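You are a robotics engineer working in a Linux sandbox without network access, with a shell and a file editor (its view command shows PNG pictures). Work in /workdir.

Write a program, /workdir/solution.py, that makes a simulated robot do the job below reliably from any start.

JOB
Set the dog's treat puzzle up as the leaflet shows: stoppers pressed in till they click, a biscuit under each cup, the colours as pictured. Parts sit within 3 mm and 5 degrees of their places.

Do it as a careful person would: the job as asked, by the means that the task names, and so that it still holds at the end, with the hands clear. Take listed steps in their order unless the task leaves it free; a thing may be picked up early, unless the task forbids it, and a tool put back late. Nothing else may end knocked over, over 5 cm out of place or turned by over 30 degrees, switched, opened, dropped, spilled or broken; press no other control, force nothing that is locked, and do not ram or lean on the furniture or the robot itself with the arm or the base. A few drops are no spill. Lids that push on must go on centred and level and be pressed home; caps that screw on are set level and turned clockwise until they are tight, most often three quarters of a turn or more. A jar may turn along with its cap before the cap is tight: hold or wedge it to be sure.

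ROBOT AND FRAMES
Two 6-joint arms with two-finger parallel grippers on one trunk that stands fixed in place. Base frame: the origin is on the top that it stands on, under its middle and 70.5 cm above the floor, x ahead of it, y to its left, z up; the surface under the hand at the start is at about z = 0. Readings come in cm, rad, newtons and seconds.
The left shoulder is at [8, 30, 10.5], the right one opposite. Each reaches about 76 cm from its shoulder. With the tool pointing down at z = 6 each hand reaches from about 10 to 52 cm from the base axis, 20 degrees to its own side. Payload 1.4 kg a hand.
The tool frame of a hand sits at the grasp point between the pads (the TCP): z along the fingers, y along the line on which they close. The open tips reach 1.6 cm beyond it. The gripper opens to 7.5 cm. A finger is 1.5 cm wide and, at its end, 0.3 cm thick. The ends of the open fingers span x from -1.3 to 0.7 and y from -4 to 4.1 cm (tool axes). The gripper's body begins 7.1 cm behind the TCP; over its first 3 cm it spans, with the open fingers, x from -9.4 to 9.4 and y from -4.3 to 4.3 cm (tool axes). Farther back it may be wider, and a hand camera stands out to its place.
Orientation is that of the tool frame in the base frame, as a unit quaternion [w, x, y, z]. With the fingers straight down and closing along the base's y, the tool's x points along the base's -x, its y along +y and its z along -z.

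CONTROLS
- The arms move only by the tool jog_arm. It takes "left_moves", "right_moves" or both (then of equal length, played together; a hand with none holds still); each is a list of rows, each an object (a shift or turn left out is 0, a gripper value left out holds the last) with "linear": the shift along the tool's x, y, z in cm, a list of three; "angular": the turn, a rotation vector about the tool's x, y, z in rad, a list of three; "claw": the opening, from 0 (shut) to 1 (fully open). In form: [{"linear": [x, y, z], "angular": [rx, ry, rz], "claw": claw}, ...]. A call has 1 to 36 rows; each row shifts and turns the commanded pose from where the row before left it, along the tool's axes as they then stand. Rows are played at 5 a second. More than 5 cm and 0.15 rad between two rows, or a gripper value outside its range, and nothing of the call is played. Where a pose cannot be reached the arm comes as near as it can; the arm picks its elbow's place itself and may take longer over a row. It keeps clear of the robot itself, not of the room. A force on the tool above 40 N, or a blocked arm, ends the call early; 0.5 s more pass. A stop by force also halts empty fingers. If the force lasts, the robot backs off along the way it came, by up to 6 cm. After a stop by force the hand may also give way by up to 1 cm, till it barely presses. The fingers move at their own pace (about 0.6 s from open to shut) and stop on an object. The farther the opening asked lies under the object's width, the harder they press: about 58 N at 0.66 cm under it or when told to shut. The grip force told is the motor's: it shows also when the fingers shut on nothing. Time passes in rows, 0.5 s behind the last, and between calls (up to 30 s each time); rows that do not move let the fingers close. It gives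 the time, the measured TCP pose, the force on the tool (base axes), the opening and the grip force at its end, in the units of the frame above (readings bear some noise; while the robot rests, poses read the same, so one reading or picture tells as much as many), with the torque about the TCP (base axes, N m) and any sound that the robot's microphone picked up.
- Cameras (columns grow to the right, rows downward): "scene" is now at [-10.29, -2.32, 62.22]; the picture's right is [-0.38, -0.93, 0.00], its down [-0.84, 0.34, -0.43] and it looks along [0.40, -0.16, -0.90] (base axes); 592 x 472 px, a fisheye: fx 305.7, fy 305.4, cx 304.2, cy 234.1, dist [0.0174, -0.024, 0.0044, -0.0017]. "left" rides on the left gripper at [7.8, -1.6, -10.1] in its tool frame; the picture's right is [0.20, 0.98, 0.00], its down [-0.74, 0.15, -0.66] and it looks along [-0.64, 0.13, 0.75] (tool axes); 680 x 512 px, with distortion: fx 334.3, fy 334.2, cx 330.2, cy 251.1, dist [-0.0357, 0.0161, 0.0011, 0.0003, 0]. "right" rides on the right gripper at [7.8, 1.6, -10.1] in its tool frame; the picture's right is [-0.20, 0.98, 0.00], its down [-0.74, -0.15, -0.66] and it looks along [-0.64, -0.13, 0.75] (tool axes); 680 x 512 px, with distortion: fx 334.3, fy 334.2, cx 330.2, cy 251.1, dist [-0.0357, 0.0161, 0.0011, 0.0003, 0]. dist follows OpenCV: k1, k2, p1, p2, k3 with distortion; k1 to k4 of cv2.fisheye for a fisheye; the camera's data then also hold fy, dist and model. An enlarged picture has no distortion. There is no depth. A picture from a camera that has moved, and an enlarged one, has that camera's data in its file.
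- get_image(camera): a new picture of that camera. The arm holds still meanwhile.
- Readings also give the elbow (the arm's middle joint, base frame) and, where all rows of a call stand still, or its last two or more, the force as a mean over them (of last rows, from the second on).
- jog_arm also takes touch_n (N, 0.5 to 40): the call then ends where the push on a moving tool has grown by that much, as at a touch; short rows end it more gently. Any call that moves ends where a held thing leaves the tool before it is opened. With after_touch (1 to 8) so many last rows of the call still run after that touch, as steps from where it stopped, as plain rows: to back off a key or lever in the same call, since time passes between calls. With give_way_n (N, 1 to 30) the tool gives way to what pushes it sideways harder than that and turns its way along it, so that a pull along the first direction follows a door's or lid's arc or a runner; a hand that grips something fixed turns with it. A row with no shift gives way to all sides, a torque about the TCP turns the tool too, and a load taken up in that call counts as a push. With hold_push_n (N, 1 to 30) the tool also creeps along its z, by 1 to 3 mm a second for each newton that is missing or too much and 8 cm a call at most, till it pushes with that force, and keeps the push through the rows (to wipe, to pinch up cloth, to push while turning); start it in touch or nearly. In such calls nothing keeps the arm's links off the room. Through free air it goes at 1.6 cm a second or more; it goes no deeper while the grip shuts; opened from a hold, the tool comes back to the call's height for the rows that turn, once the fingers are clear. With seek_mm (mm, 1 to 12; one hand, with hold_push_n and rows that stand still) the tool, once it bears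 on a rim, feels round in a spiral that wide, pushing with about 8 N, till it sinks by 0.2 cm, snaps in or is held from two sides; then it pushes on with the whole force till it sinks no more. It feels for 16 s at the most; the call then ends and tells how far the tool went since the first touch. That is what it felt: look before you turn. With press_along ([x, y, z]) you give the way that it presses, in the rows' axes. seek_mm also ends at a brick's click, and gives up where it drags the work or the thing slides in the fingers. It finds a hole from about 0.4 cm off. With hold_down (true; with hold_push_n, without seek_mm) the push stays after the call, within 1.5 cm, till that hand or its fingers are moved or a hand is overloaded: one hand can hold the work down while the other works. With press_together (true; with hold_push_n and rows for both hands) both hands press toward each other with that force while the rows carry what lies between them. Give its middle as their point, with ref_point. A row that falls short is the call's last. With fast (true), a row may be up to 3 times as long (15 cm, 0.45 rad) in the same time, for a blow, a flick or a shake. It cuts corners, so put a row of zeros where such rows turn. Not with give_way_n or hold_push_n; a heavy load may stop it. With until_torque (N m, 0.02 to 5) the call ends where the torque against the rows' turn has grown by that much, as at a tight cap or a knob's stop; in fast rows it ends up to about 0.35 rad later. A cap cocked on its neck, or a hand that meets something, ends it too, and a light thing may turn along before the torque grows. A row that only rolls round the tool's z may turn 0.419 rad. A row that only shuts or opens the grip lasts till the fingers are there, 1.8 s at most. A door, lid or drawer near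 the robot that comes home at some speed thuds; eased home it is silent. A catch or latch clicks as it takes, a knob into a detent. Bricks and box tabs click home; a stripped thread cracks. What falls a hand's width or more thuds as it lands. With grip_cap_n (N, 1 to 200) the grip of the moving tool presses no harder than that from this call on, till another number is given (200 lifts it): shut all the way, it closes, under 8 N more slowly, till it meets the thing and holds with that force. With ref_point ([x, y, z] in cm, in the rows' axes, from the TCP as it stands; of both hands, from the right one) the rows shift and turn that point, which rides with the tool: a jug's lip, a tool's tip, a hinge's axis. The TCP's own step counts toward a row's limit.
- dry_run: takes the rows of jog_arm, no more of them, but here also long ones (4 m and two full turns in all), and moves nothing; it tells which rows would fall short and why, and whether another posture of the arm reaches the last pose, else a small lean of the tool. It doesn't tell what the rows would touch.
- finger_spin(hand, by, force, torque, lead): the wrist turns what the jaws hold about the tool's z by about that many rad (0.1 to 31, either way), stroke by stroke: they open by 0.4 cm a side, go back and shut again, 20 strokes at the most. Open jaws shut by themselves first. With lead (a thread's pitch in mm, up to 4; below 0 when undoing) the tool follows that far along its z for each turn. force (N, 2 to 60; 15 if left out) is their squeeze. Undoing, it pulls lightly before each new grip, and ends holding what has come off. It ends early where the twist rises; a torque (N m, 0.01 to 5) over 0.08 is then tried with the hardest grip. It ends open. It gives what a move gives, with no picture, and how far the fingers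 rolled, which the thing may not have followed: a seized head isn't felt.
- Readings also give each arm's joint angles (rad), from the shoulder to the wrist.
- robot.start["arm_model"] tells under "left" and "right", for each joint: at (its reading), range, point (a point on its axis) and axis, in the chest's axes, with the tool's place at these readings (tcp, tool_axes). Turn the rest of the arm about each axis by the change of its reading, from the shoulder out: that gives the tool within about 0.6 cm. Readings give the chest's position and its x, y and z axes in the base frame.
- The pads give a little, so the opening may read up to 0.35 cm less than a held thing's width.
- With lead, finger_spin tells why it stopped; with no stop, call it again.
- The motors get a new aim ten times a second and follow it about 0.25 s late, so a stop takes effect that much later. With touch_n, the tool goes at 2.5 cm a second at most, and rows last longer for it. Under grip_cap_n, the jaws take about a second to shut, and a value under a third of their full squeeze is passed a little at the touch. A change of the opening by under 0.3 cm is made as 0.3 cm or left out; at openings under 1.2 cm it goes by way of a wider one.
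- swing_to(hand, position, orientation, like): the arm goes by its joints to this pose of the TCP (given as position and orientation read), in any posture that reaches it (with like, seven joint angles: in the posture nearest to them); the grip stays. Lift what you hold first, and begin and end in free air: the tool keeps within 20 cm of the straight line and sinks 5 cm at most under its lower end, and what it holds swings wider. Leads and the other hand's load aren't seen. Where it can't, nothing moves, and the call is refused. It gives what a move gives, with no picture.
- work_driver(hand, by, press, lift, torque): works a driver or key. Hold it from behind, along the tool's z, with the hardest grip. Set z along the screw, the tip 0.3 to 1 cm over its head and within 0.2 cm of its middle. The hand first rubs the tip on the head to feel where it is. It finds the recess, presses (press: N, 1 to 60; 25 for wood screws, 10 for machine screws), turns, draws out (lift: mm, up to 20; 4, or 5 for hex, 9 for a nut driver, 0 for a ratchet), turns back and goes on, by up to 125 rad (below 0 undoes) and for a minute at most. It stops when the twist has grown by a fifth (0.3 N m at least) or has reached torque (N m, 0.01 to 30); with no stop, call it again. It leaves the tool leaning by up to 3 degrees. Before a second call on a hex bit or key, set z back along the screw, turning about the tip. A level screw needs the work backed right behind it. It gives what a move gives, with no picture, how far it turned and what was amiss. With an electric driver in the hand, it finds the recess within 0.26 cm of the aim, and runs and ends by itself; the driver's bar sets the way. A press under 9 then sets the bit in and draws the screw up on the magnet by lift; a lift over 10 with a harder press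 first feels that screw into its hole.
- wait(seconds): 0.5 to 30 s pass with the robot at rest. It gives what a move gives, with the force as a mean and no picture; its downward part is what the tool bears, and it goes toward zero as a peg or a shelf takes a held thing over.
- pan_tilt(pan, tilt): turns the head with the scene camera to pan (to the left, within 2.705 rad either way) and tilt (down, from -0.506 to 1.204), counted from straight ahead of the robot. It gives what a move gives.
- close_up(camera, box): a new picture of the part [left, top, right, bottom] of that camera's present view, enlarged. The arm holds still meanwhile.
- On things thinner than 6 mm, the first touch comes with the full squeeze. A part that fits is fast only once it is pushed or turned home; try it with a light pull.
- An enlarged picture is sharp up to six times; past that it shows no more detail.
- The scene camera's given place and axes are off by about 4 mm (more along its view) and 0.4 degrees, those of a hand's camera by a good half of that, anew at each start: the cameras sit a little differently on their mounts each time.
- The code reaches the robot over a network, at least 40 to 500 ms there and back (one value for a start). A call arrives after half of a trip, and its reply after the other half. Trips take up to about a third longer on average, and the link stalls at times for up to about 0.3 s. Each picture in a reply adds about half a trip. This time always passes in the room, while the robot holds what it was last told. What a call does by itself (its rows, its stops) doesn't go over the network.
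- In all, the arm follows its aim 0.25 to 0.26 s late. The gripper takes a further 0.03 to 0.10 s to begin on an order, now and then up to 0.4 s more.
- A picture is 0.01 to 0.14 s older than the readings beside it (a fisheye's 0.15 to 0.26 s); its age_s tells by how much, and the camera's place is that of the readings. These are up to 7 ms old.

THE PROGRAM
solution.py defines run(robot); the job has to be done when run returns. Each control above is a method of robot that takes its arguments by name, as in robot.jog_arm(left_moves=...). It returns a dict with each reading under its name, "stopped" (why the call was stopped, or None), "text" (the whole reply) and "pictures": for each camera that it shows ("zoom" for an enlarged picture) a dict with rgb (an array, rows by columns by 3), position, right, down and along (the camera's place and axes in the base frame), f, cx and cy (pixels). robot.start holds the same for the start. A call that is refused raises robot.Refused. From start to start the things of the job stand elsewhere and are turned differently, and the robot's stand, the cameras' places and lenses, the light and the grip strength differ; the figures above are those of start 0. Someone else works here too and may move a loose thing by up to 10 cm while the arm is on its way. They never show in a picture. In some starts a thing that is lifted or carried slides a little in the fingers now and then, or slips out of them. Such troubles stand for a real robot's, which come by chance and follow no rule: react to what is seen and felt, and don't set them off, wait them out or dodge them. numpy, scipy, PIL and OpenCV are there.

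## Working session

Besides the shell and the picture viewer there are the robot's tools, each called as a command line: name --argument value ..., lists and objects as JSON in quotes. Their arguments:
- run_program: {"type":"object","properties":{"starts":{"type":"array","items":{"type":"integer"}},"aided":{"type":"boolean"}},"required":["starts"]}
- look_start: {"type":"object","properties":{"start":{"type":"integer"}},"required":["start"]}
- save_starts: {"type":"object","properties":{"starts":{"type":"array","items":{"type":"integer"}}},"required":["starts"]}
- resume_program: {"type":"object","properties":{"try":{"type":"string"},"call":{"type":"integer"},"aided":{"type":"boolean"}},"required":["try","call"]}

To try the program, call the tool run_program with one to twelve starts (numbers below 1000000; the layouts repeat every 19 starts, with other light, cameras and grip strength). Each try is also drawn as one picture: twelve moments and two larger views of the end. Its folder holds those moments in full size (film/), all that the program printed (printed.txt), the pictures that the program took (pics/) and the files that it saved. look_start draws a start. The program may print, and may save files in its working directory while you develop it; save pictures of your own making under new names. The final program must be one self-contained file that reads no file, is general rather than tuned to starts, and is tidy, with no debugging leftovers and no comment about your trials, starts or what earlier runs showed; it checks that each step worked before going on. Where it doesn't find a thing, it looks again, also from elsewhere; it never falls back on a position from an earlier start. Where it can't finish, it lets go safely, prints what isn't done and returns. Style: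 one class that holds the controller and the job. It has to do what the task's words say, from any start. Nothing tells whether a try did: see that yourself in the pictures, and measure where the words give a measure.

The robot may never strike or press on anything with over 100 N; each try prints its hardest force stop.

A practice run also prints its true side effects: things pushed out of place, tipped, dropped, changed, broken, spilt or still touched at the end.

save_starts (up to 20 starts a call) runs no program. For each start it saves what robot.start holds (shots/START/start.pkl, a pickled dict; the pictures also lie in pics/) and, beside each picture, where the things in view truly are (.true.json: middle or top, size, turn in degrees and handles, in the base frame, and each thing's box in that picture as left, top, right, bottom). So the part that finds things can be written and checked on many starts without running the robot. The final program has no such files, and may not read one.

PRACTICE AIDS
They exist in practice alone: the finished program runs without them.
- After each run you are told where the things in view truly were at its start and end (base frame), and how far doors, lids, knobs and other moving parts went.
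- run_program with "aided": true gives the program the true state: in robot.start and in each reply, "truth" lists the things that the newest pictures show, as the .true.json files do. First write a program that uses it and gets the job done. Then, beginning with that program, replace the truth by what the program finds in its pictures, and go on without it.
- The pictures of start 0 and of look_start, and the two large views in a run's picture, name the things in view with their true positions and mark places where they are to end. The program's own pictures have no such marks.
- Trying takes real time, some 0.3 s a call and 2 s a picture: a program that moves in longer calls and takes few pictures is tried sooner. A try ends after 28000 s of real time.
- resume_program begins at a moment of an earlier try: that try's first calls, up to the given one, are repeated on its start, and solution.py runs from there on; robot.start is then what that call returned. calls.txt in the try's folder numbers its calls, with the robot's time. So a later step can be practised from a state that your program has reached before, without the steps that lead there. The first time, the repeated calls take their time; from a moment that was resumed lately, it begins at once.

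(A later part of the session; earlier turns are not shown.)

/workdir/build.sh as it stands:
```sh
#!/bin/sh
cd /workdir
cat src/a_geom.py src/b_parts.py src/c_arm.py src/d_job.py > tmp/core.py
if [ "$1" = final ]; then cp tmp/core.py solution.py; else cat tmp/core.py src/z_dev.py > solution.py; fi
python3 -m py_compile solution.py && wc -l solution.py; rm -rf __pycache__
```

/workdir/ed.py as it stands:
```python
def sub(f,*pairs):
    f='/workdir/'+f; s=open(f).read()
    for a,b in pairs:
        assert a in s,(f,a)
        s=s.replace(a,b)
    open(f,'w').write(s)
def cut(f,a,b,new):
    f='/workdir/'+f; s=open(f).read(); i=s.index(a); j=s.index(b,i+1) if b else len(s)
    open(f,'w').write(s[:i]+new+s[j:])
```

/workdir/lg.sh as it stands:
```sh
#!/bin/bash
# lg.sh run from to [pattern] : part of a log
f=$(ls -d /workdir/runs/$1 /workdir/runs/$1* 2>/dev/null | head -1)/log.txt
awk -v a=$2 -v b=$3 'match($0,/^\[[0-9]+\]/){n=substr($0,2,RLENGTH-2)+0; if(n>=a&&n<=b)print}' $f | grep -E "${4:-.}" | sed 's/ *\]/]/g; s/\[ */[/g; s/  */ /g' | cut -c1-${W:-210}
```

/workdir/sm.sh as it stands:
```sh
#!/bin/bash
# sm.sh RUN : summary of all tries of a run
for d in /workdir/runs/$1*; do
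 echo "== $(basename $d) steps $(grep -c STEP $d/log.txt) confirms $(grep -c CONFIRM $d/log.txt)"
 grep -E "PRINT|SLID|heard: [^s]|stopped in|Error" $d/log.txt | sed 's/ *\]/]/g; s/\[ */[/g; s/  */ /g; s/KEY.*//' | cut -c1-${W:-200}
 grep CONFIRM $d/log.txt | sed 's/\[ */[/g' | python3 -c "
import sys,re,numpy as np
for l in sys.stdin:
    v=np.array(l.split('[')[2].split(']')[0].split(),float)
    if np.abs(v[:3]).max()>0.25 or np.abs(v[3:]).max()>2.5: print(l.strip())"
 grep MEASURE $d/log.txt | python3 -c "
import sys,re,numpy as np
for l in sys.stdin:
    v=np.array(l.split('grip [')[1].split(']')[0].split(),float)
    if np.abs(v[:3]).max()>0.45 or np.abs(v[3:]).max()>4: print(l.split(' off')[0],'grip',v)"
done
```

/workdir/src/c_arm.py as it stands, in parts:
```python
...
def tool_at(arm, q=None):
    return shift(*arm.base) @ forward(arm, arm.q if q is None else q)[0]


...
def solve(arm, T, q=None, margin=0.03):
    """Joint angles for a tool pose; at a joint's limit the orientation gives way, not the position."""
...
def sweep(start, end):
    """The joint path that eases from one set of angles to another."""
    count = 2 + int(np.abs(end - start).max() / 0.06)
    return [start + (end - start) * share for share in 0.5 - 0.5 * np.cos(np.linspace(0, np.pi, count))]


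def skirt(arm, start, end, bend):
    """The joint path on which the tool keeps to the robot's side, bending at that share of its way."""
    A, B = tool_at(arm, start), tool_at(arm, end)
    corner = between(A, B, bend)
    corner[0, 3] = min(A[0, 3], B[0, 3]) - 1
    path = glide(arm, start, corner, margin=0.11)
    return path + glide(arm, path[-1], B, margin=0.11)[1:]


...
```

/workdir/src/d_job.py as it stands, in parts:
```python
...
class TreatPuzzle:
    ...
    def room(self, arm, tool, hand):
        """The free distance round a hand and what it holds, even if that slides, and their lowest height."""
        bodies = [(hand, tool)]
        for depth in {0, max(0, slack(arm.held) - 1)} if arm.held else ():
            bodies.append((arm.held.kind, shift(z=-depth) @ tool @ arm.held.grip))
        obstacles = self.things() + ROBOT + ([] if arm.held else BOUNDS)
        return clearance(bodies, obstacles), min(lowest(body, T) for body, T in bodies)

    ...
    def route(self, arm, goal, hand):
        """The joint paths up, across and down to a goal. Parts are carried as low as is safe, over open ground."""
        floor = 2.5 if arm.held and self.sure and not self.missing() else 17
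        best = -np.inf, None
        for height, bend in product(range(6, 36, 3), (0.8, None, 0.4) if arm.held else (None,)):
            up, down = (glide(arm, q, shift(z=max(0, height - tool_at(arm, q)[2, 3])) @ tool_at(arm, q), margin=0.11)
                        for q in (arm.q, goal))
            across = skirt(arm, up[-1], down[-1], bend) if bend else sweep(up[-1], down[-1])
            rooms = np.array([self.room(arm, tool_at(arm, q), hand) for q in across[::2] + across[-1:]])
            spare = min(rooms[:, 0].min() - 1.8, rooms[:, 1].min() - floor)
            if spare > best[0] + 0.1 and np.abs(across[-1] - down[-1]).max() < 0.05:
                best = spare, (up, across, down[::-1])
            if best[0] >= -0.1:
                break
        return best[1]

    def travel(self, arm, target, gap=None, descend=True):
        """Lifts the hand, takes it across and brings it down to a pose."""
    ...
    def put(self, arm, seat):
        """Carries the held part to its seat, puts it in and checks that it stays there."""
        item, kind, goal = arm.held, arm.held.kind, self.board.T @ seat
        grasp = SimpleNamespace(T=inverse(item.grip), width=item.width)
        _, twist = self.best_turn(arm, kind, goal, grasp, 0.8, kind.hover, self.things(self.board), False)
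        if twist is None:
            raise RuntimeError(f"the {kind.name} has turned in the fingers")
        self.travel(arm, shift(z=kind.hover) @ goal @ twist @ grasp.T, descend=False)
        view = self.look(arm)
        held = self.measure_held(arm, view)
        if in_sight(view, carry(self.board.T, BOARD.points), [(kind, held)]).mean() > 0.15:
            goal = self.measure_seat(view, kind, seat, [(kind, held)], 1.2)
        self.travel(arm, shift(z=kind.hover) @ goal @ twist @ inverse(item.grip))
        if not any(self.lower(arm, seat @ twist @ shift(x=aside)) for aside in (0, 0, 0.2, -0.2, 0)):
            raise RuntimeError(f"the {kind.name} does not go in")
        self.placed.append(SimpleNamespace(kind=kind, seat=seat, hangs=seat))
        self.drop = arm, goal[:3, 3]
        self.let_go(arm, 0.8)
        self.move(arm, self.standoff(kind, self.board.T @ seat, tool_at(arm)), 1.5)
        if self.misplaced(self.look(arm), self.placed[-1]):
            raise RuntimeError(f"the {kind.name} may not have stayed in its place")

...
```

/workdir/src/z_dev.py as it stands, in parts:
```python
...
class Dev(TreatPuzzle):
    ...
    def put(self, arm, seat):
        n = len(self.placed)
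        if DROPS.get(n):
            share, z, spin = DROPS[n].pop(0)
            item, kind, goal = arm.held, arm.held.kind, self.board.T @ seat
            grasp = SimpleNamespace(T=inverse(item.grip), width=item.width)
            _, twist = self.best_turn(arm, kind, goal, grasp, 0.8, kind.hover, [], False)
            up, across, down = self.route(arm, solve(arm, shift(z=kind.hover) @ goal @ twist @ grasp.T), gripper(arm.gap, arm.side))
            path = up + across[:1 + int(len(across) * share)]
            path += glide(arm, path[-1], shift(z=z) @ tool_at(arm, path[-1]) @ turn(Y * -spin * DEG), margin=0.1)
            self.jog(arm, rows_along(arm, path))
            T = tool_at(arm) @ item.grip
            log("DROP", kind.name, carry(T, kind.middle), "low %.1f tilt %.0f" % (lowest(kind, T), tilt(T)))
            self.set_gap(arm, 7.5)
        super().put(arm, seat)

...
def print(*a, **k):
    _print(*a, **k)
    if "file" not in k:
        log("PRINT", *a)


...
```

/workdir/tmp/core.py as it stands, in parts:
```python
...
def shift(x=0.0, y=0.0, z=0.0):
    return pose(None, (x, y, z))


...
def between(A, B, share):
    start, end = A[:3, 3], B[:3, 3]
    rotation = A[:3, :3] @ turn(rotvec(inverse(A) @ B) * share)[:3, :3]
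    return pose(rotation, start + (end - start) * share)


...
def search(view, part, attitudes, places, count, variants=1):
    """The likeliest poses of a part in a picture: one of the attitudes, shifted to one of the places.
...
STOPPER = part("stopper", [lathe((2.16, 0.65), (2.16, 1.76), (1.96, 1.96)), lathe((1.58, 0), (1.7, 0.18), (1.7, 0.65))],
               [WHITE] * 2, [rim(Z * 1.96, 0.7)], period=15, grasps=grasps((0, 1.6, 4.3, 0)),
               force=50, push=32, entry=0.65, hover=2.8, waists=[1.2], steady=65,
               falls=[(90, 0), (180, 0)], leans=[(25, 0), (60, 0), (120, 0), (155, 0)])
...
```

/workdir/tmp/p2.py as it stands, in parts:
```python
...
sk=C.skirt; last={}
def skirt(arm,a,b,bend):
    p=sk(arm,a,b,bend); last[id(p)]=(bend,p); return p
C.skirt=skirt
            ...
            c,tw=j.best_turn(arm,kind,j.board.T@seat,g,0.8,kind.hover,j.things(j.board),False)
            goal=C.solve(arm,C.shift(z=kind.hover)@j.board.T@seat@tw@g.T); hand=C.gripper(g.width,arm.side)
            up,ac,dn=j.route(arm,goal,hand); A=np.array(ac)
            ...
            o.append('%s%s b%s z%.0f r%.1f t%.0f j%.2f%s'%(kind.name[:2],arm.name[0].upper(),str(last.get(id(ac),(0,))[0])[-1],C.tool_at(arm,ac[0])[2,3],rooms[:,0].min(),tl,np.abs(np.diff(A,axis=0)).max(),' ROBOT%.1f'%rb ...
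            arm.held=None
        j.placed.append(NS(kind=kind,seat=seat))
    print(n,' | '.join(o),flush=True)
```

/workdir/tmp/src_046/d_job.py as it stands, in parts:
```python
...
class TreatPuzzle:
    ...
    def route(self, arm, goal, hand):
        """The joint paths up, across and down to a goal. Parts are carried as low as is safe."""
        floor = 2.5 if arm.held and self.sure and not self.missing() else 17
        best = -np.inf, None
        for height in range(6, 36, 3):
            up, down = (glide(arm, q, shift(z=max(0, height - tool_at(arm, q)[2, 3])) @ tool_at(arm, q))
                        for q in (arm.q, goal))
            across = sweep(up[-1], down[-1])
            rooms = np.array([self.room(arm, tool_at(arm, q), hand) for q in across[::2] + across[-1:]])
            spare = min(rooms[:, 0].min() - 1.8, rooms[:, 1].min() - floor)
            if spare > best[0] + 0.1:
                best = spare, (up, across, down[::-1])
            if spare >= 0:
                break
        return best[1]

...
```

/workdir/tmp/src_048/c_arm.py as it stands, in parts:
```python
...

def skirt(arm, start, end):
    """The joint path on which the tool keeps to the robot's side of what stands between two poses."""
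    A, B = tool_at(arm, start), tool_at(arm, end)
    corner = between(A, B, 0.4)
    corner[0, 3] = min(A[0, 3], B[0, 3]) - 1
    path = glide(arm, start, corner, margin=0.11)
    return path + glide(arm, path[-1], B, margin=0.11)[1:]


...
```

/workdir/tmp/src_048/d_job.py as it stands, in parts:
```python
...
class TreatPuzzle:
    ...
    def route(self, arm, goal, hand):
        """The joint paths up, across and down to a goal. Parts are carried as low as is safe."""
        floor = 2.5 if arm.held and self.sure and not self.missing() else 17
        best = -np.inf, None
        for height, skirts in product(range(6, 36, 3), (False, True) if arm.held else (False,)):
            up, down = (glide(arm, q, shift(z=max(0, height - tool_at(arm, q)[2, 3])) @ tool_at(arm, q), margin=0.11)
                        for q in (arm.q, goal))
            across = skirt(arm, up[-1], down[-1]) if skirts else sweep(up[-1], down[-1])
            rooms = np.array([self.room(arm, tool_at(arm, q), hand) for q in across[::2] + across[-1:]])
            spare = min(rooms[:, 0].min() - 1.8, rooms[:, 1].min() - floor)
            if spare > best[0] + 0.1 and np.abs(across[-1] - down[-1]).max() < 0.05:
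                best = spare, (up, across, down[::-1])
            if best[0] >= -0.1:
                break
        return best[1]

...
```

```bash
cd /workdir && python3 - <<'EOF'
from ed import *
sub('src/d_job.py',
('''        """The joint paths up, across and down to a goal. Parts are carried as low as is safe, over open ground."""''',
'''        """The joint paths up, across and down to a goal. Parts are carried as low as is safe."""'''),
('''        for height, bend in product(range(6, 36, 3), (0.8, None, 0.4) if arm.held else (None,)):''',
'''        for height, skirts in product(range(6, 36, 3), (False, True) if arm.held else (False,)):'''),
('''across = skirt(arm, up[-1], down[-1], bend) if bend else sweep(up[-1], down[-1])''','''across = skirt(arm, up[-1], down[-1]) if skirts else sweep(up[-1], down[-1])'''),
('''        """Carries the held part to its seat, puts it in and checks that it stays there."""
''','''        """Carries the held part to its seat, puts it in and checks that it stays there.

        A stopper comes in from the front, so that it cannot fall behind the uprights, out of the hands' reach.
        """
'''),
('''        self.travel(arm, shift(z=kind.hover) @ goal @ twist @ grasp.T, descend=False)
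''','''        lead = shift(x=-7 * (kind is STOPPER), z=kind.hover)
        self.travel(arm, lead @ goal @ twist @ grasp.T, descend=False)
'''))
sub('src/c_arm.py',('''def skirt(arm, start, end, bend):
    """The joint path on which the tool keeps to the robot's side, bending at that share of its way."""''','''def skirt(arm, start, end):
    """The joint path on which the tool keeps to the robot's side of what stands between two poses."""'''),('between(A, B, bend)','between(A, B, 0.4)'))
sub('src/z_dev.py',('solve(arm, shift(z=kind.hover) @ goal @ twist @ grasp.T)','solve(arm, shift(x=-7 * (kind is STOPPER), z=kind.hover) @ goal @ twist @ grasp.T)'))
sub('tmp/p2.py',('def skirt(arm,a,b,bend):\n    p=sk(arm,a,b,bend); last[id(p)]=(bend,p)','def skirt(arm,a,b):\n    p=sk(arm,a,b); last[id(p)]=(4,p)'),
('C.shift(z=kind.hover)@j.board.T','C.shift(x=-7*(kind is C.STOPPER),z=kind.hover)@j.board.T'),
("            arm.held=None\n","""            if kind is C.STOPPER:
                arm.q=ac[-1]; up,a2,dn=j.route(arm,C.solve(arm,C.shift(z=kind.hover)@j.board.T@seat@tw@g.T),hand)
                o[-1]+=' then z%.0f r%.1f'%(C.tool_at(arm,a2[0])[2,3],min(j.room(arm,C.tool_at(arm,q),hand)[0] for q in a2))
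            arm.held=None
"""))
EOF
./build.sh; (python3 tmp/p2.py 0 1 2 3 4 5 6 7 8 > tmp/o1.txt 2>&1 & python3 tmp/p2.py 9 10 11 12 13 14 15 16 17 18 > tmp/o2.txt 2>&1; wait); cat tmp/o1.txt tmp/o2.txt | python3 -c "
import sys,re
for l in sys.stdin:
    n,rest=l.split(' ',1); P=rest.strip().split(' | ')
    print(n,' | '.join(p for p in P if p.startswith('st') or 'ROBOT' in p or 'DET' in p or p=='-' or float(re.search(r'j(\S+)',p)[1])>0.2))"
```

```text
2049 solution.py
0 stL b4 z6 r1.9 t0 j0.14 then z19 r2.2 | stL b4 z6 r2.6 t0 j0.19 ROBOT3.7 then z19 r2.6 | biL b4 z12 r2.8 t0 j0.26 ROBOT3.7 | biL b4 z12 r3.0 t0 j0.09 ROBOT2.3 | blL b4 z15 r3.0 t1 j0.31
1 stR b4 z6 r1.5 t0 j0.08 then z19 r2.0 | stR b4 z6 r2.0 t0 j0.16 then z20 r2.0 | biL b4 z6 r1.2 t0 j0.08 ROBOT3.8 | blL b4 z15 r3.0 t0 j0.22
2 stR b4 z6 r2.1 t0 j0.07 then z20 r2.1 | stR b0 z15 r1.9 t10 j0.09 then z19 r2.0 | biR b4 z9 r2.3 t0 j0.12 ROBOT2.3 | biL b4 z12 r2.5 t0 j0.14 ROBOT3.6 | blL b4 z15 r3.0 t3 j0.33
3 stR b4 z6 r1.6 t0 j0.07 then z19 r2.0 | stR b0 z9 r2.2 t10 j0.09 then z19 r2.0 | biL b4 z12 r2.7 t0 j0.22 ROBOT3.4 | biL b4 z9 r1.6 t0 j0.08 ROBOT2.8 | blL b4 z15 r3.0 t1 j0.33
4 stR b4 z6 r1.9 t0 j0.19 then z19 r2.0 | stL b0 z9 r2.0 t3 j0.09 ROBOT1.7 then z19 r2.1 | biL b4 z12 r2.1 t0 j0.14 ROBOT3.2
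5 stR b4 z6 r2.5 t0 j0.10 then z19 r2.0 | stR b0 z9 r1.3 t7 j0.09 then z19 r2.0 | biL b4 z9 r1.7 t0 j0.22 ROBOT3.1 | biL b4 z9 r1.9 t0 j0.09 ROBOT2.8 | blL b4 z15 r3.0 t3 j0.40
6 stR b0 z15 r2.4 t2 j0.09 then z19 r2.0 | stR b0 z18 r2.3 t12 j0.09 then z19 r2.0 | biL b4 z12 r2.1 t4 j0.34 | biL b4 z12 r3.0 t0 j0.09 ROBOT1.9 | blL b4 z15 r2.9 t1 j0.34
7 stR b4 z6 r2.0 t0 j0.07 then z19 r2.0 | stR b0 z9 r2.0 t10 j0.09 then z19 r2.0 | biR b4 z9 r3.0 t0 j0.16 ROBOT3.0 | blL b4 z15 r3.0 t1 j0.47
8 stR b4 z6 r1.9 t0 j0.10 then z19 r2.0 | stR b0 z9 r1.8 t10 j0.09 then z19 r2.0 | biL b4 z12 r2.1 t0 j0.33 ROBOT3.6 | biL b4 z9 r1.8 t0 j0.09 ROBOT2.5 | blL b4 z15 r3.0 t3 j0.41
9 stR b4 z6 r1.8 t0 j0.09 then z19 r2.0 | stR b0 z9 r1.9 t10 j0.09 then z19 r2.0 | biL b4 z12 r3.0 t0 j0.25 | biL b4 z9 r1.6 t0 j0.09 ROBOT3.3 | blL b4 z15 r3.0 t2 j0.36
10 stR b4 z6 r1.6 t0 j0.08 then z19 r2.0 | stR b0 z9 r1.9 t9 j0.09 then z19 r2.0 | biL b4 z12 r3.0 t0 j0.26 | blL b4 z15 r3.0 t2 j0.33
11 stR b4 z6 r1.9 t0 j0.08 then z19 r2.0 | stL b0 z6 r2.2 t5 j0.09 then z19 r2.0 | biL b4 z12 r2.2 t0 j0.41 | blL b4 z15 r3.0 t4 j0.43
12 stR b4 z6 r1.5 t0 j0.06 then z19 r2.0 | stR b0 z6 r2.3 t10 j0.09 then z19 r2.0 | biL b4 z9 r1.8 t0 j0.17 ROBOT3.5 | biL b4 z6 r1.5 t0 j0.08 ROBOT2.1 | blL b4 z15 r3.0 t0 j0.32
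13 stL b4 z6 r2.0 t0 j0.13 then z19 r2.2 | stL b4 z6 r2.6 t0 j0.16 ROBOT3.5 then z19 r2.0 | biL b4 z12 r1.8 t6 j0.39 | biL b4 z12 r2.3 t0 j0.10 ROBOT3.9 | blL b4 z15 r2.6 t3 j0.39
14 stR b4 z9 r2.1 t0 j0.08 then z19 r2.0 | stR b0 z15 r1.8 t7 j0.09 then z19 r2.0 | biL b4 z12 r3.0 t0 j0.24 | biL b4 z12 r2.5 t0 j0.09 ROBOT3.1 | blL b4 z15 r3.0 t2 j0.36
15 stR b4 z6 r2.0 t0 j0.09 then z19 r2.0 | stR b0 z9 r2.0 t9 j0.09 then z19 r2.0 | biL b4 z9 r1.7 t0 j0.25 | biL b4 z9 r1.8 t0 j0.09 ROBOT3.5 | blL b4 z15 r3.0 t4 j0.23
16 stR b4 z6 r1.5 t0 j0.06 then z19 r2.0 | stR b0 z12 r2.1 t11 j0.09 then z19 r2.0 | biR b4 z9 r2.3 t0 j0.15 ROBOT2.6 | blL b4 z15 r3.0 t2 j0.29
17 stR b4 z6 r1.9 t0 j0.09 then z19 r2.0 | stL b0 z6 r2.5 t7 j0.09 ROBOT2.6 then z19 r2.3 | biL b0 z22 r1.8 t23 j0.09 ROBOT1.6 | biL b0 z22 r1.9 t23 j0.09 ROBOT1.9 | - | blL b0 z24 r2.4 t4 j0.09 ROBOT3.5
18 stR b0 z12 r1.0 t0 j0.09 then z19 r2.0 | stL b0 z6 r1.8 t3 j0.09 then z19 r2.7 | biL b4 z12 r2.8 t0 j0.20 ROBOT3.9 | biL b4 z9 r1.4 t0 j0.08 ROBOT2.5 | blL b4 z15 r3.0 t0 j0.32
```

```bash
cd /workdir && cp -r src tmp/src_068 && ./build.sh && echo "RANDOM_DROPS=5" >> solution.py && awk 'length>120' tmp/core.py
```

```text
2049 solution.py
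```

run_program --starts '[7,4,18,12,1,3]'

```text
start 7: the program ran to its end; ended at 2153 s after 624 calls; force stops 0; side effects: none; picture: runs/068_start7/film.png
truly, at the start (base frame, cm): puzzle board middle [30.3, -13.0, 1.2], turned -94.0 degrees; puzzle upright middle [36.7, -37.8, 7.6], turned -91.0 degrees; puzzle upright middle [36.6, -45.3, 7.6], turned -91.0 degrees; puzzle upright middle [36.4, -52.8, 7.6], turned -91.0 degrees; treat bottle middle [26.7, -38.9, 4.7], turned -91.0 degrees; treat bottle middle [26.4, -51.3, 4.7], turned -91.0 degrees; dog biscuit middle [25.5, 31.3, 1.3], turned -90.0 degrees; hiding cup middle [37.0, 22.3, 3.3], turned -90.0 degrees; dog biscuit middle [25.5, 25.1, 1.3], turned -90.0 degrees; hiding cup middle [36.9, 14.0, 3.3], turned -90.0 degrees; dog biscuit middle [25.4, 18.9, 1.3], turned -90.0 degrees; hiding cup middle [37.0, 30.6, 3.3], turned -90.0 degrees; bottle stopper middle [23.7, 11.3, 1.4], turned -90.0 degrees; bottle stopper middle [30.9, 8.8, 1.4], turned -90.0 degrees; upright tray middle [31.4, -45.2, 1.0], turned -91.0 degrees; treat tray middle [31.0, 19.8, 0.6], turned -90.0 degrees
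truly, at the end (base frame, cm): puzzle board middle [30.3, -13.0, 1.2], turned -94.0 degrees; puzzle upright middle [35.8, -5.1, 8.0], turned -94.0 degrees; puzzle upright middle [35.3, -13.3, 8.0], turned -94.0 degrees; puzzle upright middle [34.8, -21.6, 8.0], turned -93.0 degrees; treat bottle middle [35.6, -9.2, 10.8], turned 87.0 degrees; treat bottle middle [35.0, -17.5, 10.8], turned 86.0 degrees; hiding cup middle [25.8, -4.4, 4.7], turned 118.0 degrees; hiding cup middle [25.3, -12.8, 4.7], turned -139.0 degrees; hiding cup middle [24.8, -21.0, 4.7], turned -176.0 degrees; bottle stopper middle [35.0, -17.5, 15.3], turned -35.0 degrees; bottle stopper middle [35.6, -9.2, 15.3], turned -155.0 degrees; coffee mill crank middle [29.0, -83.7, 19.8], turned to -0.0 degrees (shut 0.0, open 360.0); coffee mill drawer middle [26.8, -77.0, 3.2], slid to 0.0 (shut 0.0, open 7.5); coffee mill middle [29.0, -77.0, 8.3], turned -90.0 degrees; mug middle [24.4, -93.1, 4.6], turned 150.0 degrees
truly, parts that move: coffee mill crank turns from 0 (shut) to 360 (open) degrees: 0 at the start, 0 to 0 on the way, -0 at the end; coffee mill drawer slides from 0 (shut) to 75 (open) mm: 0 at the start, 0 to 0 on the way, 0 at the end
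Setback: the upright has slipped out of the fingers
Setback: neither arm can take the upright
Setback: the stopper has slipped out of the fingers
Setback: the biscuit has slipped out of the fingers
Setback: the red cup has slipped out of the fingers
Setback: no red cup is to be seen where one was expected
The puzzle is set up.
calls 624 real 3987 s, cpu 1252 s

start 4: the program ran to its end; ended at 1698 s after 525 calls; force stops 0; side effects: none; picture: runs/068_start4/film.png
truly, at the start (base frame, cm): puzzle board middle [30.2, -5.7, 1.2], turned -92.0 degrees; puzzle upright middle [36.5, -28.7, 7.6], turned -93.0 degrees; puzzle upright middle [36.1, -36.2, 7.6], turned -93.0 degrees; puzzle upright middle [35.7, -43.7, 7.6], turned -93.0 degrees; treat bottle middle [26.4, -29.4, 4.7], turned -93.0 degrees; dog biscuit middle [25.8, 40.7, 1.3], turned -93.0 degrees; hiding cup middle [36.8, 31.2, 3.3], turned -93.0 degrees; dog biscuit middle [25.5, 34.5, 1.3], turned -93.0 degrees; hiding cup middle [36.5, 22.9, 3.3], turned -93.0 degrees; dog biscuit middle [25.2, 28.3, 1.3], turned -93.0 degrees; hiding cup middle [37.2, 39.5, 3.3], turned -93.0 degrees; bottle stopper middle [23.2, 20.8, 1.4], turned -93.0 degrees; bottle stopper middle [30.2, 17.9, 1.4], turned -93.0 degrees; treat tray middle [30.7, 28.9, 0.6], turned -93.0 degrees; upright tray middle [30.9, -35.9, 1.0], turned -93.0 degrees; treat puzzle leaflet middle [54.0, 23.0, 13.3], turned -90.0 degrees
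truly, at the end (base frame, cm): puzzle board middle [30.2, -5.7, 1.2], turned -92.0 degrees; puzzle upright middle [35.5, 2.5, 8.0], turned -92.0 degrees; puzzle upright middle [35.2, -5.8, 8.0], turned -92.0 degrees; puzzle upright middle [34.9, -14.1, 8.0], turned -92.0 degrees; treat bottle middle [35.3, -1.7, 10.8], turned -91.0 degrees; treat bottle middle [35.1, -9.9, 10.8], turned 88.0 degrees; hiding cup middle [25.5, 2.8, 4.7], turned -163.0 degrees; hiding cup middle [25.2, -5.5, 4.7], turned -148.0 degrees; hiding cup middle [24.9, -13.9, 4.7], turned 173.0 degrees; bottle stopper middle [35.1, -9.9, 15.3], turned -175.0 degrees; bottle stopper middle [35.3, -1.7, 15.3], turned 164.0 degrees; coffee mill crank middle [29.0, -73.7, 19.8], turned to 0.0 degrees (shut 0.0, open 360.0); coffee mill drawer middle [26.8, -67.0, 3.2], slid to 0.0 (shut 0.0, open 7.5); mug middle [24.4, -83.1, 4.6], turned 150.0 degrees; coffee mill middle [29.0, -67.0, 8.3], turned -90.0 degrees
truly, parts that move: coffee mill crank turns from 0 (shut) to 360 (open) degrees: 0 at the start, 0 to 0 on the way, 0 at the end; coffee mill drawer slides from 0 (shut) to 75 (open) mm: 0 at the start, 0 to 0 on the way, 0 at the end
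Setback: the bottle has slipped out of the fingers
Setback: the stopper has slipped out of the fingers
Setback: the left arm was stopped on its way
Setback: the biscuit has slipped out of the fingers
Setback: the red cup has slipped out of the fingers
The puzzle is set up.
calls 525 real 3425 s, cpu 866 s

start 18: the program ran to its end; ended at 1692 s after 554 calls; force stops 0; side effects: none; picture: runs/068_start18/film.png
truly, at the start (base frame, cm): puzzle board middle [29.9, -7.8, 1.2], turned -85.0 degrees; puzzle upright middle [35.9, -33.0, 7.6], turned -91.0 degrees; puzzle upright middle [35.8, -40.5, 7.6], turned -91.0 degrees; puzzle upright middle [35.6, -48.0, 7.6], turned -91.0 degrees; treat bottle middle [25.9, -34.0, 4.7], turned -91.0 degrees; dog biscuit middle [23.6, 35.2, 1.3], turned -85.0 degrees; hiding cup middle [35.8, 27.1, 3.3], turned -85.0 degrees; dog biscuit middle [24.1, 29.0, 1.3], turned -85.0 degrees; hiding cup middle [36.5, 18.9, 3.3], turned -85.0 degrees; dog biscuit middle [24.6, 22.8, 1.3], turned -85.0 degrees; hiding cup middle [35.2, 35.4, 3.3], turned -85.0 degrees; bottle stopper middle [23.6, 15.1, 1.4], turned -85.0 degrees; bottle stopper middle [30.9, 13.2, 1.4], turned -85.0 degrees; treat tray middle [30.1, 24.2, 0.6], turned -85.0 degrees; upright tray middle [30.6, -40.4, 1.0], turned -91.0 degrees; treat puzzle leaflet middle [54.0, 18.0, 13.3], turned -90.0 degrees
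truly, at the end (base frame, cm): puzzle board middle [29.9, -7.8, 1.2], turned -85.0 degrees; puzzle upright middle [34.1, 0.9, 8.0], turned -84.0 degrees; puzzle upright middle [34.9, -7.3, 8.0], turned -84.0 degrees; puzzle upright middle [35.7, -15.5, 8.0], turned -85.0 degrees; treat bottle middle [34.5, -3.1, 10.8], turned 95.0 degrees; treat bottle middle [35.4, -11.3, 10.8], turned -84.0 degrees; hiding cup middle [24.2, -0.1, 4.7], turned -156.0 degrees; hiding cup middle [25.0, -8.3, 4.7], turned -155.0 degrees; hiding cup middle [25.7, -16.6, 4.7], turned 165.0 degrees; bottle stopper middle [35.3, -11.3, 15.3], turned 154.0 degrees; bottle stopper middle [34.5, -3.1, 15.3], turned -62.0 degrees; coffee mill crank middle [29.0, -78.7, 19.8], turned to 0.0 degrees (shut 0.0, open 360.0); coffee mill drawer middle [26.8, -72.0, 3.2], slid to 0.0 (shut 0.0, open 7.5); coffee mill middle [29.0, -72.0, 8.3], turned -90.0 degrees; mug middle [24.4, -88.1, 4.6], turned 150.0 degrees
truly, parts that move: coffee mill crank turns from 0 (shut) to 360 (open) degrees: 0 at the start, 0 to 0 on the way, 0 at the end; coffee mill drawer slides from 0 (shut) to 75 (open) mm: 0 at the start, 0 to 0 on the way, 0 at the end
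Setback: the bottle has slipped out of the fingers
Setback: the stopper has slipped out of the fingers
Setback: the biscuit has slipped out of the fingers
Setback: the red cup has slipped out of the fingers
The puzzle is set up.
calls 554 real 3050 s, cpu 804 s

start 12: the program ran to its end; ended at 1772 s after 580 calls; force stops 0; side effects: none; picture: runs/068_start12/film.png
truly, at the start (base frame, cm): puzzle board middle [31.2, -7.9, 1.2], turned -91.0 degrees; puzzle upright middle [35.3, -34.7, 7.6], turned -87.0 degrees; puzzle upright middle [35.7, -42.2, 7.6], turned -87.0 degrees; puzzle upright middle [36.1, -49.7, 7.6], turned -87.0 degrees; treat bottle middle [25.4, -36.5, 4.7], turned -87.0 degrees; treat bottle middle [26.1, -48.9, 4.7], turned -87.0 degrees; dog biscuit middle [24.6, 35.2, 1.3], turned -92.0 degrees; hiding cup middle [35.8, 25.8, 3.3], turned -92.0 degrees; dog biscuit middle [24.4, 29.0, 1.3], turned -92.0 degrees; hiding cup middle [35.5, 17.5, 3.3], turned -92.0 degrees; dog biscuit middle [24.2, 22.8, 1.3], turned -92.0 degrees; hiding cup middle [36.1, 34.1, 3.3], turned -92.0 degrees; bottle stopper middle [22.3, 15.2, 1.4], turned -92.0 degrees; bottle stopper middle [29.4, 12.5, 1.4], turned -92.0 degrees; treat tray middle [29.7, 23.5, 0.6], turned -92.0 degrees; treat puzzle leaflet middle [54.0, 18.0, 13.3], turned -90.0 degrees
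truly, at the end (base frame, cm): puzzle board middle [31.2, -7.9, 1.2], turned -91.0 degrees; puzzle upright middle [36.4, 0.3, 8.0], turned -91.0 degrees; puzzle upright middle [36.2, -8.0, 8.0], turned -91.0 degrees; puzzle upright middle [36.1, -16.3, 8.0], turned -91.0 degrees; treat bottle middle [36.4, -3.9, 10.8], turned 89.0 degrees; treat bottle middle [36.2, -12.3, 10.8], turned 89.0 degrees; hiding cup middle [26.4, 0.6, 4.7], turned -159.0 degrees; hiding cup middle [26.3, -7.7, 4.7], turned -159.0 degrees; hiding cup middle [26.1, -16.1, 4.7], turned 66.0 degrees; bottle stopper middle [36.1, -12.3, 15.3], turned -22.0 degrees; bottle stopper middle [36.4, -3.9, 15.3], turned -74.0 degrees; coffee mill crank middle [29.0, -78.7, 19.8], turned to 0.0 degrees (shut 0.0, open 360.0); coffee mill drawer middle [26.8, -72.0, 3.2], slid to 0.0 (shut 0.0, open 7.5); coffee mill middle [29.0, -72.0, 8.3], turned -90.0 degrees; mug middle [24.4, -88.1, 4.6], turned 150.0 degrees
truly, parts that move: coffee mill crank turns from 0 (shut) to 360 (open) degrees: 0 at the start, 0 to 0 on the way, 0 at the end; coffee mill drawer slides from 0 (shut) to 75 (open) mm: 0 at the start, 0 to 0 on the way, 0 at the end
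Setback: the bottle has slipped out of the fingers
Setback: the stopper has slipped out of the fingers
Setback: the biscuit has slipped out of the fingers
Setback: the blue cup has slipped out of the fingers
The puzzle is set up.
calls 580 real 3232 s, cpu 853 s

start 1: the program ran to its end; ended at 1676 s after 529 calls; force stops 0; side effects: none; picture: runs/068_start1/film.png
truly, at the start (base frame, cm): puzzle board middle [28.3, -8.1, 1.2], turned -94.0 degrees; puzzle upright middle [36.3, -34.8, 7.6], turned -88.0 degrees; puzzle upright middle [36.4, -42.4, 7.6], turned -89.0 degrees; puzzle upright middle [36.6, -49.9, 7.6], turned -89.0 degrees; treat bottle middle [26.3, -36.3, 4.7], turned -89.0 degrees; dog biscuit middle [26.2, 35.1, 1.3], turned -91.0 degrees; hiding cup middle [37.5, 26.0, 3.3], turned -91.0 degrees; dog biscuit middle [26.1, 28.9, 1.3], turned -91.0 degrees; hiding cup middle [37.4, 17.7, 3.3], turned -91.0 degrees; dog biscuit middle [26.0, 22.7, 1.3], turned -91.0 degrees; hiding cup middle [37.7, 34.3, 3.3], turned -91.0 degrees; bottle stopper middle [24.2, 15.1, 1.4], turned -91.0 degrees; bottle stopper middle [31.4, 12.5, 1.4], turned -91.0 degrees; treat tray middle [31.5, 23.5, 0.6], turned -91.0 degrees; treat puzzle leaflet middle [54.0, 18.0, 13.3], turned -90.0 degrees; upright tray middle [31.2, -42.5, 1.0], turned -89.0 degrees
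truly, at the end (base frame, cm): puzzle board middle [28.3, -8.1, 1.2], turned -94.0 degrees; puzzle upright middle [33.8, -0.2, 8.0], turned -94.0 degrees; puzzle upright middle [33.2, -8.4, 8.0], turned -94.0 degrees; puzzle upright middle [32.7, -16.7, 8.0], turned -94.0 degrees; treat bottle middle [33.6, -4.3, 10.8], turned 86.0 degrees; treat bottle middle [33.0, -12.7, 10.8], turned 86.0 degrees; hiding cup middle [23.7, 0.5, 4.7], turned -159.0 degrees; hiding cup middle [23.3, -7.8, 4.7], turned -170.0 degrees; hiding cup middle [22.8, -16.1, 4.7], turned -111.0 degrees; bottle stopper middle [33.0, -12.7, 15.3], turned -23.0 degrees; bottle stopper middle [33.6, -4.3, 15.3], turned -119.0 degrees; coffee mill crank middle [29.0, -78.7, 19.8], turned to 0.0 degrees (shut 0.0, open 360.0); coffee mill drawer middle [26.8, -72.0, 3.2], slid to 0.0 (shut 0.0, open 7.5); coffee mill middle [29.0, -72.0, 8.3], turned -90.0 degrees; mug middle [24.4, -88.1, 4.6], turned 150.0 degrees
truly, parts that move: coffee mill crank turns from 0 (shut) to 360 (open) degrees: 0 at the start, 0 to 0 on the way, 0 at the end; coffee mill drawer slides from 0 (shut) to 75 (open) mm: 0 at the start, 0 to 0 on the way, 0 at the end
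Setback: the upright has slipped out of the fingers
Setback: the stopper has slipped out of the fingers
Setback: the biscuit has slipped out of the fingers
Setback: the blue cup has slipped out of the fingers
Setback: no blue cup is to be seen where one was expected
The puzzle is set up.
calls 529 real 3224 s, cpu 925 s

start 3: the program ran to its end; ended at 846 s after 245 calls; force stops 0; side effects: none; picture: runs/068_start3/film.png
truly, at the start (base frame, cm): puzzle board middle [30.3, -8.6, 1.2], turned -89.0 degrees; puzzle upright middle [36.9, -32.7, 7.6], turned -90.0 degrees; puzzle upright middle [36.9, -40.2, 7.6], turned -90.0 degrees; puzzle upright middle [36.9, -47.7, 7.6], turned -90.0 degrees; treat bottle middle [26.9, -34.0, 4.7], turned -90.0 degrees; treat bottle middle [26.9, -46.4, 4.7], turned -90.0 degrees; dog biscuit middle [24.7, 35.0, 1.3], turned -93.0 degrees; hiding cup middle [35.7, 25.5, 3.3], turned -93.0 degrees; dog biscuit middle [24.4, 28.8, 1.3], turned -93.0 degrees; hiding cup middle [35.3, 17.2, 3.3], turned -93.0 degrees; dog biscuit middle [24.1, 22.6, 1.3], turned -93.0 degrees; hiding cup middle [36.1, 33.8, 3.3], turned -93.0 degrees; bottle stopper middle [22.0, 15.1, 1.4], turned -93.0 degrees; bottle stopper middle [29.1, 12.3, 1.4], turned -93.0 degrees; upright tray middle [31.7, -40.2, 1.0], turned -90.0 degrees; treat tray middle [29.6, 23.3, 0.6], turned -93.0 degrees
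truly, at the end (base frame, cm): puzzle board middle [30.3, -8.6, 1.2], turned -89.0 degrees; puzzle upright middle [35.2, -0.2, 8.0], turned -89.0 degrees; puzzle upright middle [35.3, -8.5, 8.0], turned -89.0 degrees; puzzle upright middle [35.4, -16.9, 8.0], turned -89.0 degrees; treat bottle middle [36.1, -11.7, 6.7], turned 37.0 degrees; treat bottle middle [35.2, -4.3, 10.8], turned 91.0 degrees; dog biscuit middle [24.7, 35.0, 1.3], turned -93.0 degrees; hiding cup middle [35.7, 25.5, 3.3], turned -93.0 degrees; dog biscuit middle [24.4, 28.8, 1.3], turned -93.0 degrees; hiding cup middle [35.3, 17.2, 3.3], turned -93.0 degrees; dog biscuit middle [24.1, 22.6, 1.3], turned -93.0 degrees; hiding cup middle [36.1, 33.8, 3.3], turned -93.0 degrees; bottle stopper middle [22.0, 15.1, 1.4], turned -93.0 degrees; bottle stopper middle [29.1, 12.3, 1.4], turned -93.0 degrees; coffee mill crank middle [29.0, -78.7, 19.8], turned to 0.0 degrees (shut 0.0, open 360.0); coffee mill drawer middle [26.8, -72.0, 3.2], slid to 0.0 (shut 0.0, open 7.5)
truly, parts that move: coffee mill crank turns from 0 (shut) to 360 (open) degrees: 0 at the start, 0 to 0 on the way, 0 at the end; coffee mill drawer slides from 0 (shut) to 75 (open) mm: 0 at the start, 0 to 0 on the way, 0 at the end
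Setback: the bottle has slipped out of the fingers
Setback: neither arm can take the bottle
Setback: neither arm can take the bottle
Setback: neither arm can take the bottle
Setback: neither arm can take the bottle
Setback: neither arm can take the bottle
Setback: neither arm can take the bottle
Setback: neither arm can take the bottle
Setback: neither arm can take the bottle
Setback: neither arm can take the bottle
Given up: too many setbacks. Not in place: bottle, stopper, stopper, biscuit, biscuit, biscuit, blue cup, yellow cup, red cup.
calls 245 real 4348 s, cpu 2546 s
```

```bash
cd /workdir; W=170 ./sm.sh 068 | grep -vE "neither arm can take the bottle|slipped|CONFIRM|heard: thud" | head -60; W=150 ./lg.sh 068_start3 0 300 "DROP|KNOWN b|ADOPT bo" | head -5; grep -h "cap_n': 4}" runs/068*/log.txt | sed 's/.*gap //' | tr '\n' '|'
```

```text
== 068_start1 steps 18 confirms 60
[433] PRINT Setback: no blue cup is to be seen where one was expected
[529] PRINT The puzzle is set up.
[529] PRINT calls 529 real 3224 s, cpu 925 s
== 068_start12 steps 20 confirms 52
[172] jog right 2 {'touch_n': 6} t 561.5 P [26.65, -46.62, 5.41] F [-0.2, 0.2, -0.2] gap 4.12 22.1 stopped in row 2 (right hand): the force on the tool changed by as much
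[249] jog left 4 {'touch_n': 6} t 888.9 P [13.3, 3.58, 2.56] F [-0.3, -0.3, -0.4] gap 4.2 47.4 stopped in row 4 (left hand): the force on the tool changed by as much as w
[475] jog left 4 {'touch_n': 6} t 1486.2 P [25.91, 31.51, 6.26] F [-0.4, 0.0, -0.5] gap 2.32 15.8 stopped in row 4 (left hand): the force on the tool changed by as much a
[580] PRINT The puzzle is set up.
[580] PRINT calls 580 real 3232 s, cpu 853 s
== 068_start18 steps 19 confirms 55
[55] jog right 5 {'touch_n': 6} t 193.8 P [33.73, 0.71, 12.5] F [-1.6, -1.1, -0.9] gap 1.51 58.1 stopped in row 4 (right hand): the force on the tool changed by as much a
[81] jog right 5 {'touch_n': 6} t 251.7 P [34.87, -7.46, 12.37] F [0.6, -0.2, -0.2] gap 1.51 58.3 stopped in row 5 (right hand): the force on the tool changed by as much 
[106] jog right 5 {'touch_n': 6} t 313.7 P [35.29, -15.61, 11.78] F [-1.9, -0.2, -0.4] gap 1.51 58.1 stopped in row 5 (right hand): the force on the tool changed by as mu
[177] jog right 4 {'touch_n': 6} t 590.7 P [25.94, -45.03, 3.5] F [0.0, -0.2, -0.4] gap 4.12 22.6 stopped in row 4 (right hand): the force on the tool changed by as much 
[554] PRINT The puzzle is set up.
[554] PRINT calls 554 real 3050 s, cpu 804 s
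== 068_start3 steps 14 confirms 39
[151] jog right 8 {'touch_n': 6} t 450.7 P [35.38, -4.67, 13.46] F [-0.2, -0.5, 0.3] gap 4.12 22.2 stopped in row 8 (right hand): the force on the tool changed by as much
[245] PRINT Given up: too many setbacks. Not in place: bottle, stopper, stopper, biscuit, biscuit, biscuit, blue cup, yellow cup, red cup.
[245] PRINT calls 245 real 4348 s, cpu 2546 s
[153] MEASURE bottle grip [ 0.14 -0.01  0.05 -0.17 -4.26 -0.11]
[155] MEASURE bottle grip [ 0.12 -0.02  0.07 -0.2  -4.2  -0.03]
== 068_start4 steps 18 confirms 60
[233] PRINT Setback: the left arm was stopped on its way
[238] jog left 4 {'touch_n': 6} t 929.2 P [13.19, 15.29, 3.19] F [-0.4, 0.3, -0.8] gap 4.19 52.6 stopped in row 4 (left hand): the force on the tool changed by as much as
[510] jog left 2 {'touch_n': 6} t 1668.7 P [24.96, 2.45, 8.53] F [-0.3, 0.7, -0.6] gap 2.34 15.1 stopped in row 2 (left hand): the force on the tool changed by as much as
[525] PRINT The puzzle is set up.
[525] PRINT calls 525 real 3425 s, cpu 866 s
== 068_start7 steps 22 confirms 68
[117] SLID upright [-1.47 -0.03 -1.16] [-0.5 4.92 0.23]
[119] jog right 4 {'touch_n': 6} t 434.8 P [13.78, -53.36, 3.4] F [-0.2, 0.7, -0.5] gap 1.53 56.2 stopped in row 4 (right hand): the force on the tool changed by as much 
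[137] jog right 4 {'touch_n': 6} t 510.8 P [11.49, -50.08, 8.68] F [0.9, 0.3, 0.5] gap 1.53 56.2 stopped in row 4 (right hand): the force on the tool changed by as much a
[142] PRINT Setback: neither arm can take the upright
[219] SLID bottle [0.02 0.04 -0.39] [2.64 0.35 -4.76]
[528] jog left 2 {'touch_n': 6} t 1755.5 P [31.19, 21.22, 6.63] F [1.1, -0.2, -0.1] gap 2.34 15.5 stopped in row 2 (left hand): the force on the tool changed by as much a
[542] PRINT Setback: no red cup is to be seen where one was expected
[624] PRINT The puzzle is set up.
[624] PRINT calls 624 real 3987 s, cpu 1252 s
[0] DROPS {3: [(0.6823655239420467, 0, 6.841818086703309)], 6: [(0.7055461423881431, 0, 9.742950934673473)], 8: [(0.2634905790448324, 0, 9.24676355971
[14] ADOPT bottle cost -1.26 [26.7 -34.29 5.01] tilt 1
[14] ADOPT bottle cost -0.62 [26.69 -46.71 4.98] tilt 1
[114] DROP bottle [35.08 -13.36 26.77] low 22.2 tilt 15
[131] ADOPT bottle cost -0.72 [36.23 -12.04 6.48] tilt 1
2.88 1.1|2.86 4.6|2.88 1.6|2.88 0.8|2.86 3.8|2.88 1.0|2.88 0.2|2.86 4.7|2.9 0.6|2.86 3.1|2.88 0.1|2.84 3.8|2.9 0.0|2.86 4.3|2.88 1.0|2.86 4.5|2.88 0.5|2.86 4.4|2.87 0.0|2.87 4.0|2.9 0.1|2.9 0.0|2.87 3.2|2.87 0.7|2.87 5.1|2.87 1.0|2.87 5.3|2.91 0.0|2.86 3.7|2.89 1.1|2.86 4.2|2.89 1.3|2.86 3.8|2.99 0.0|2.99 0.0|2.91 0.0|2.86 3.0|2.88 0.8|2.85 4.0|2.97 0.1|2.88 0.4|2.88 0.3|2.85 3.1|2.88 1.2|2.85 3.6|2.97 0.0|2.88 0.6|2.85 4.8|
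```

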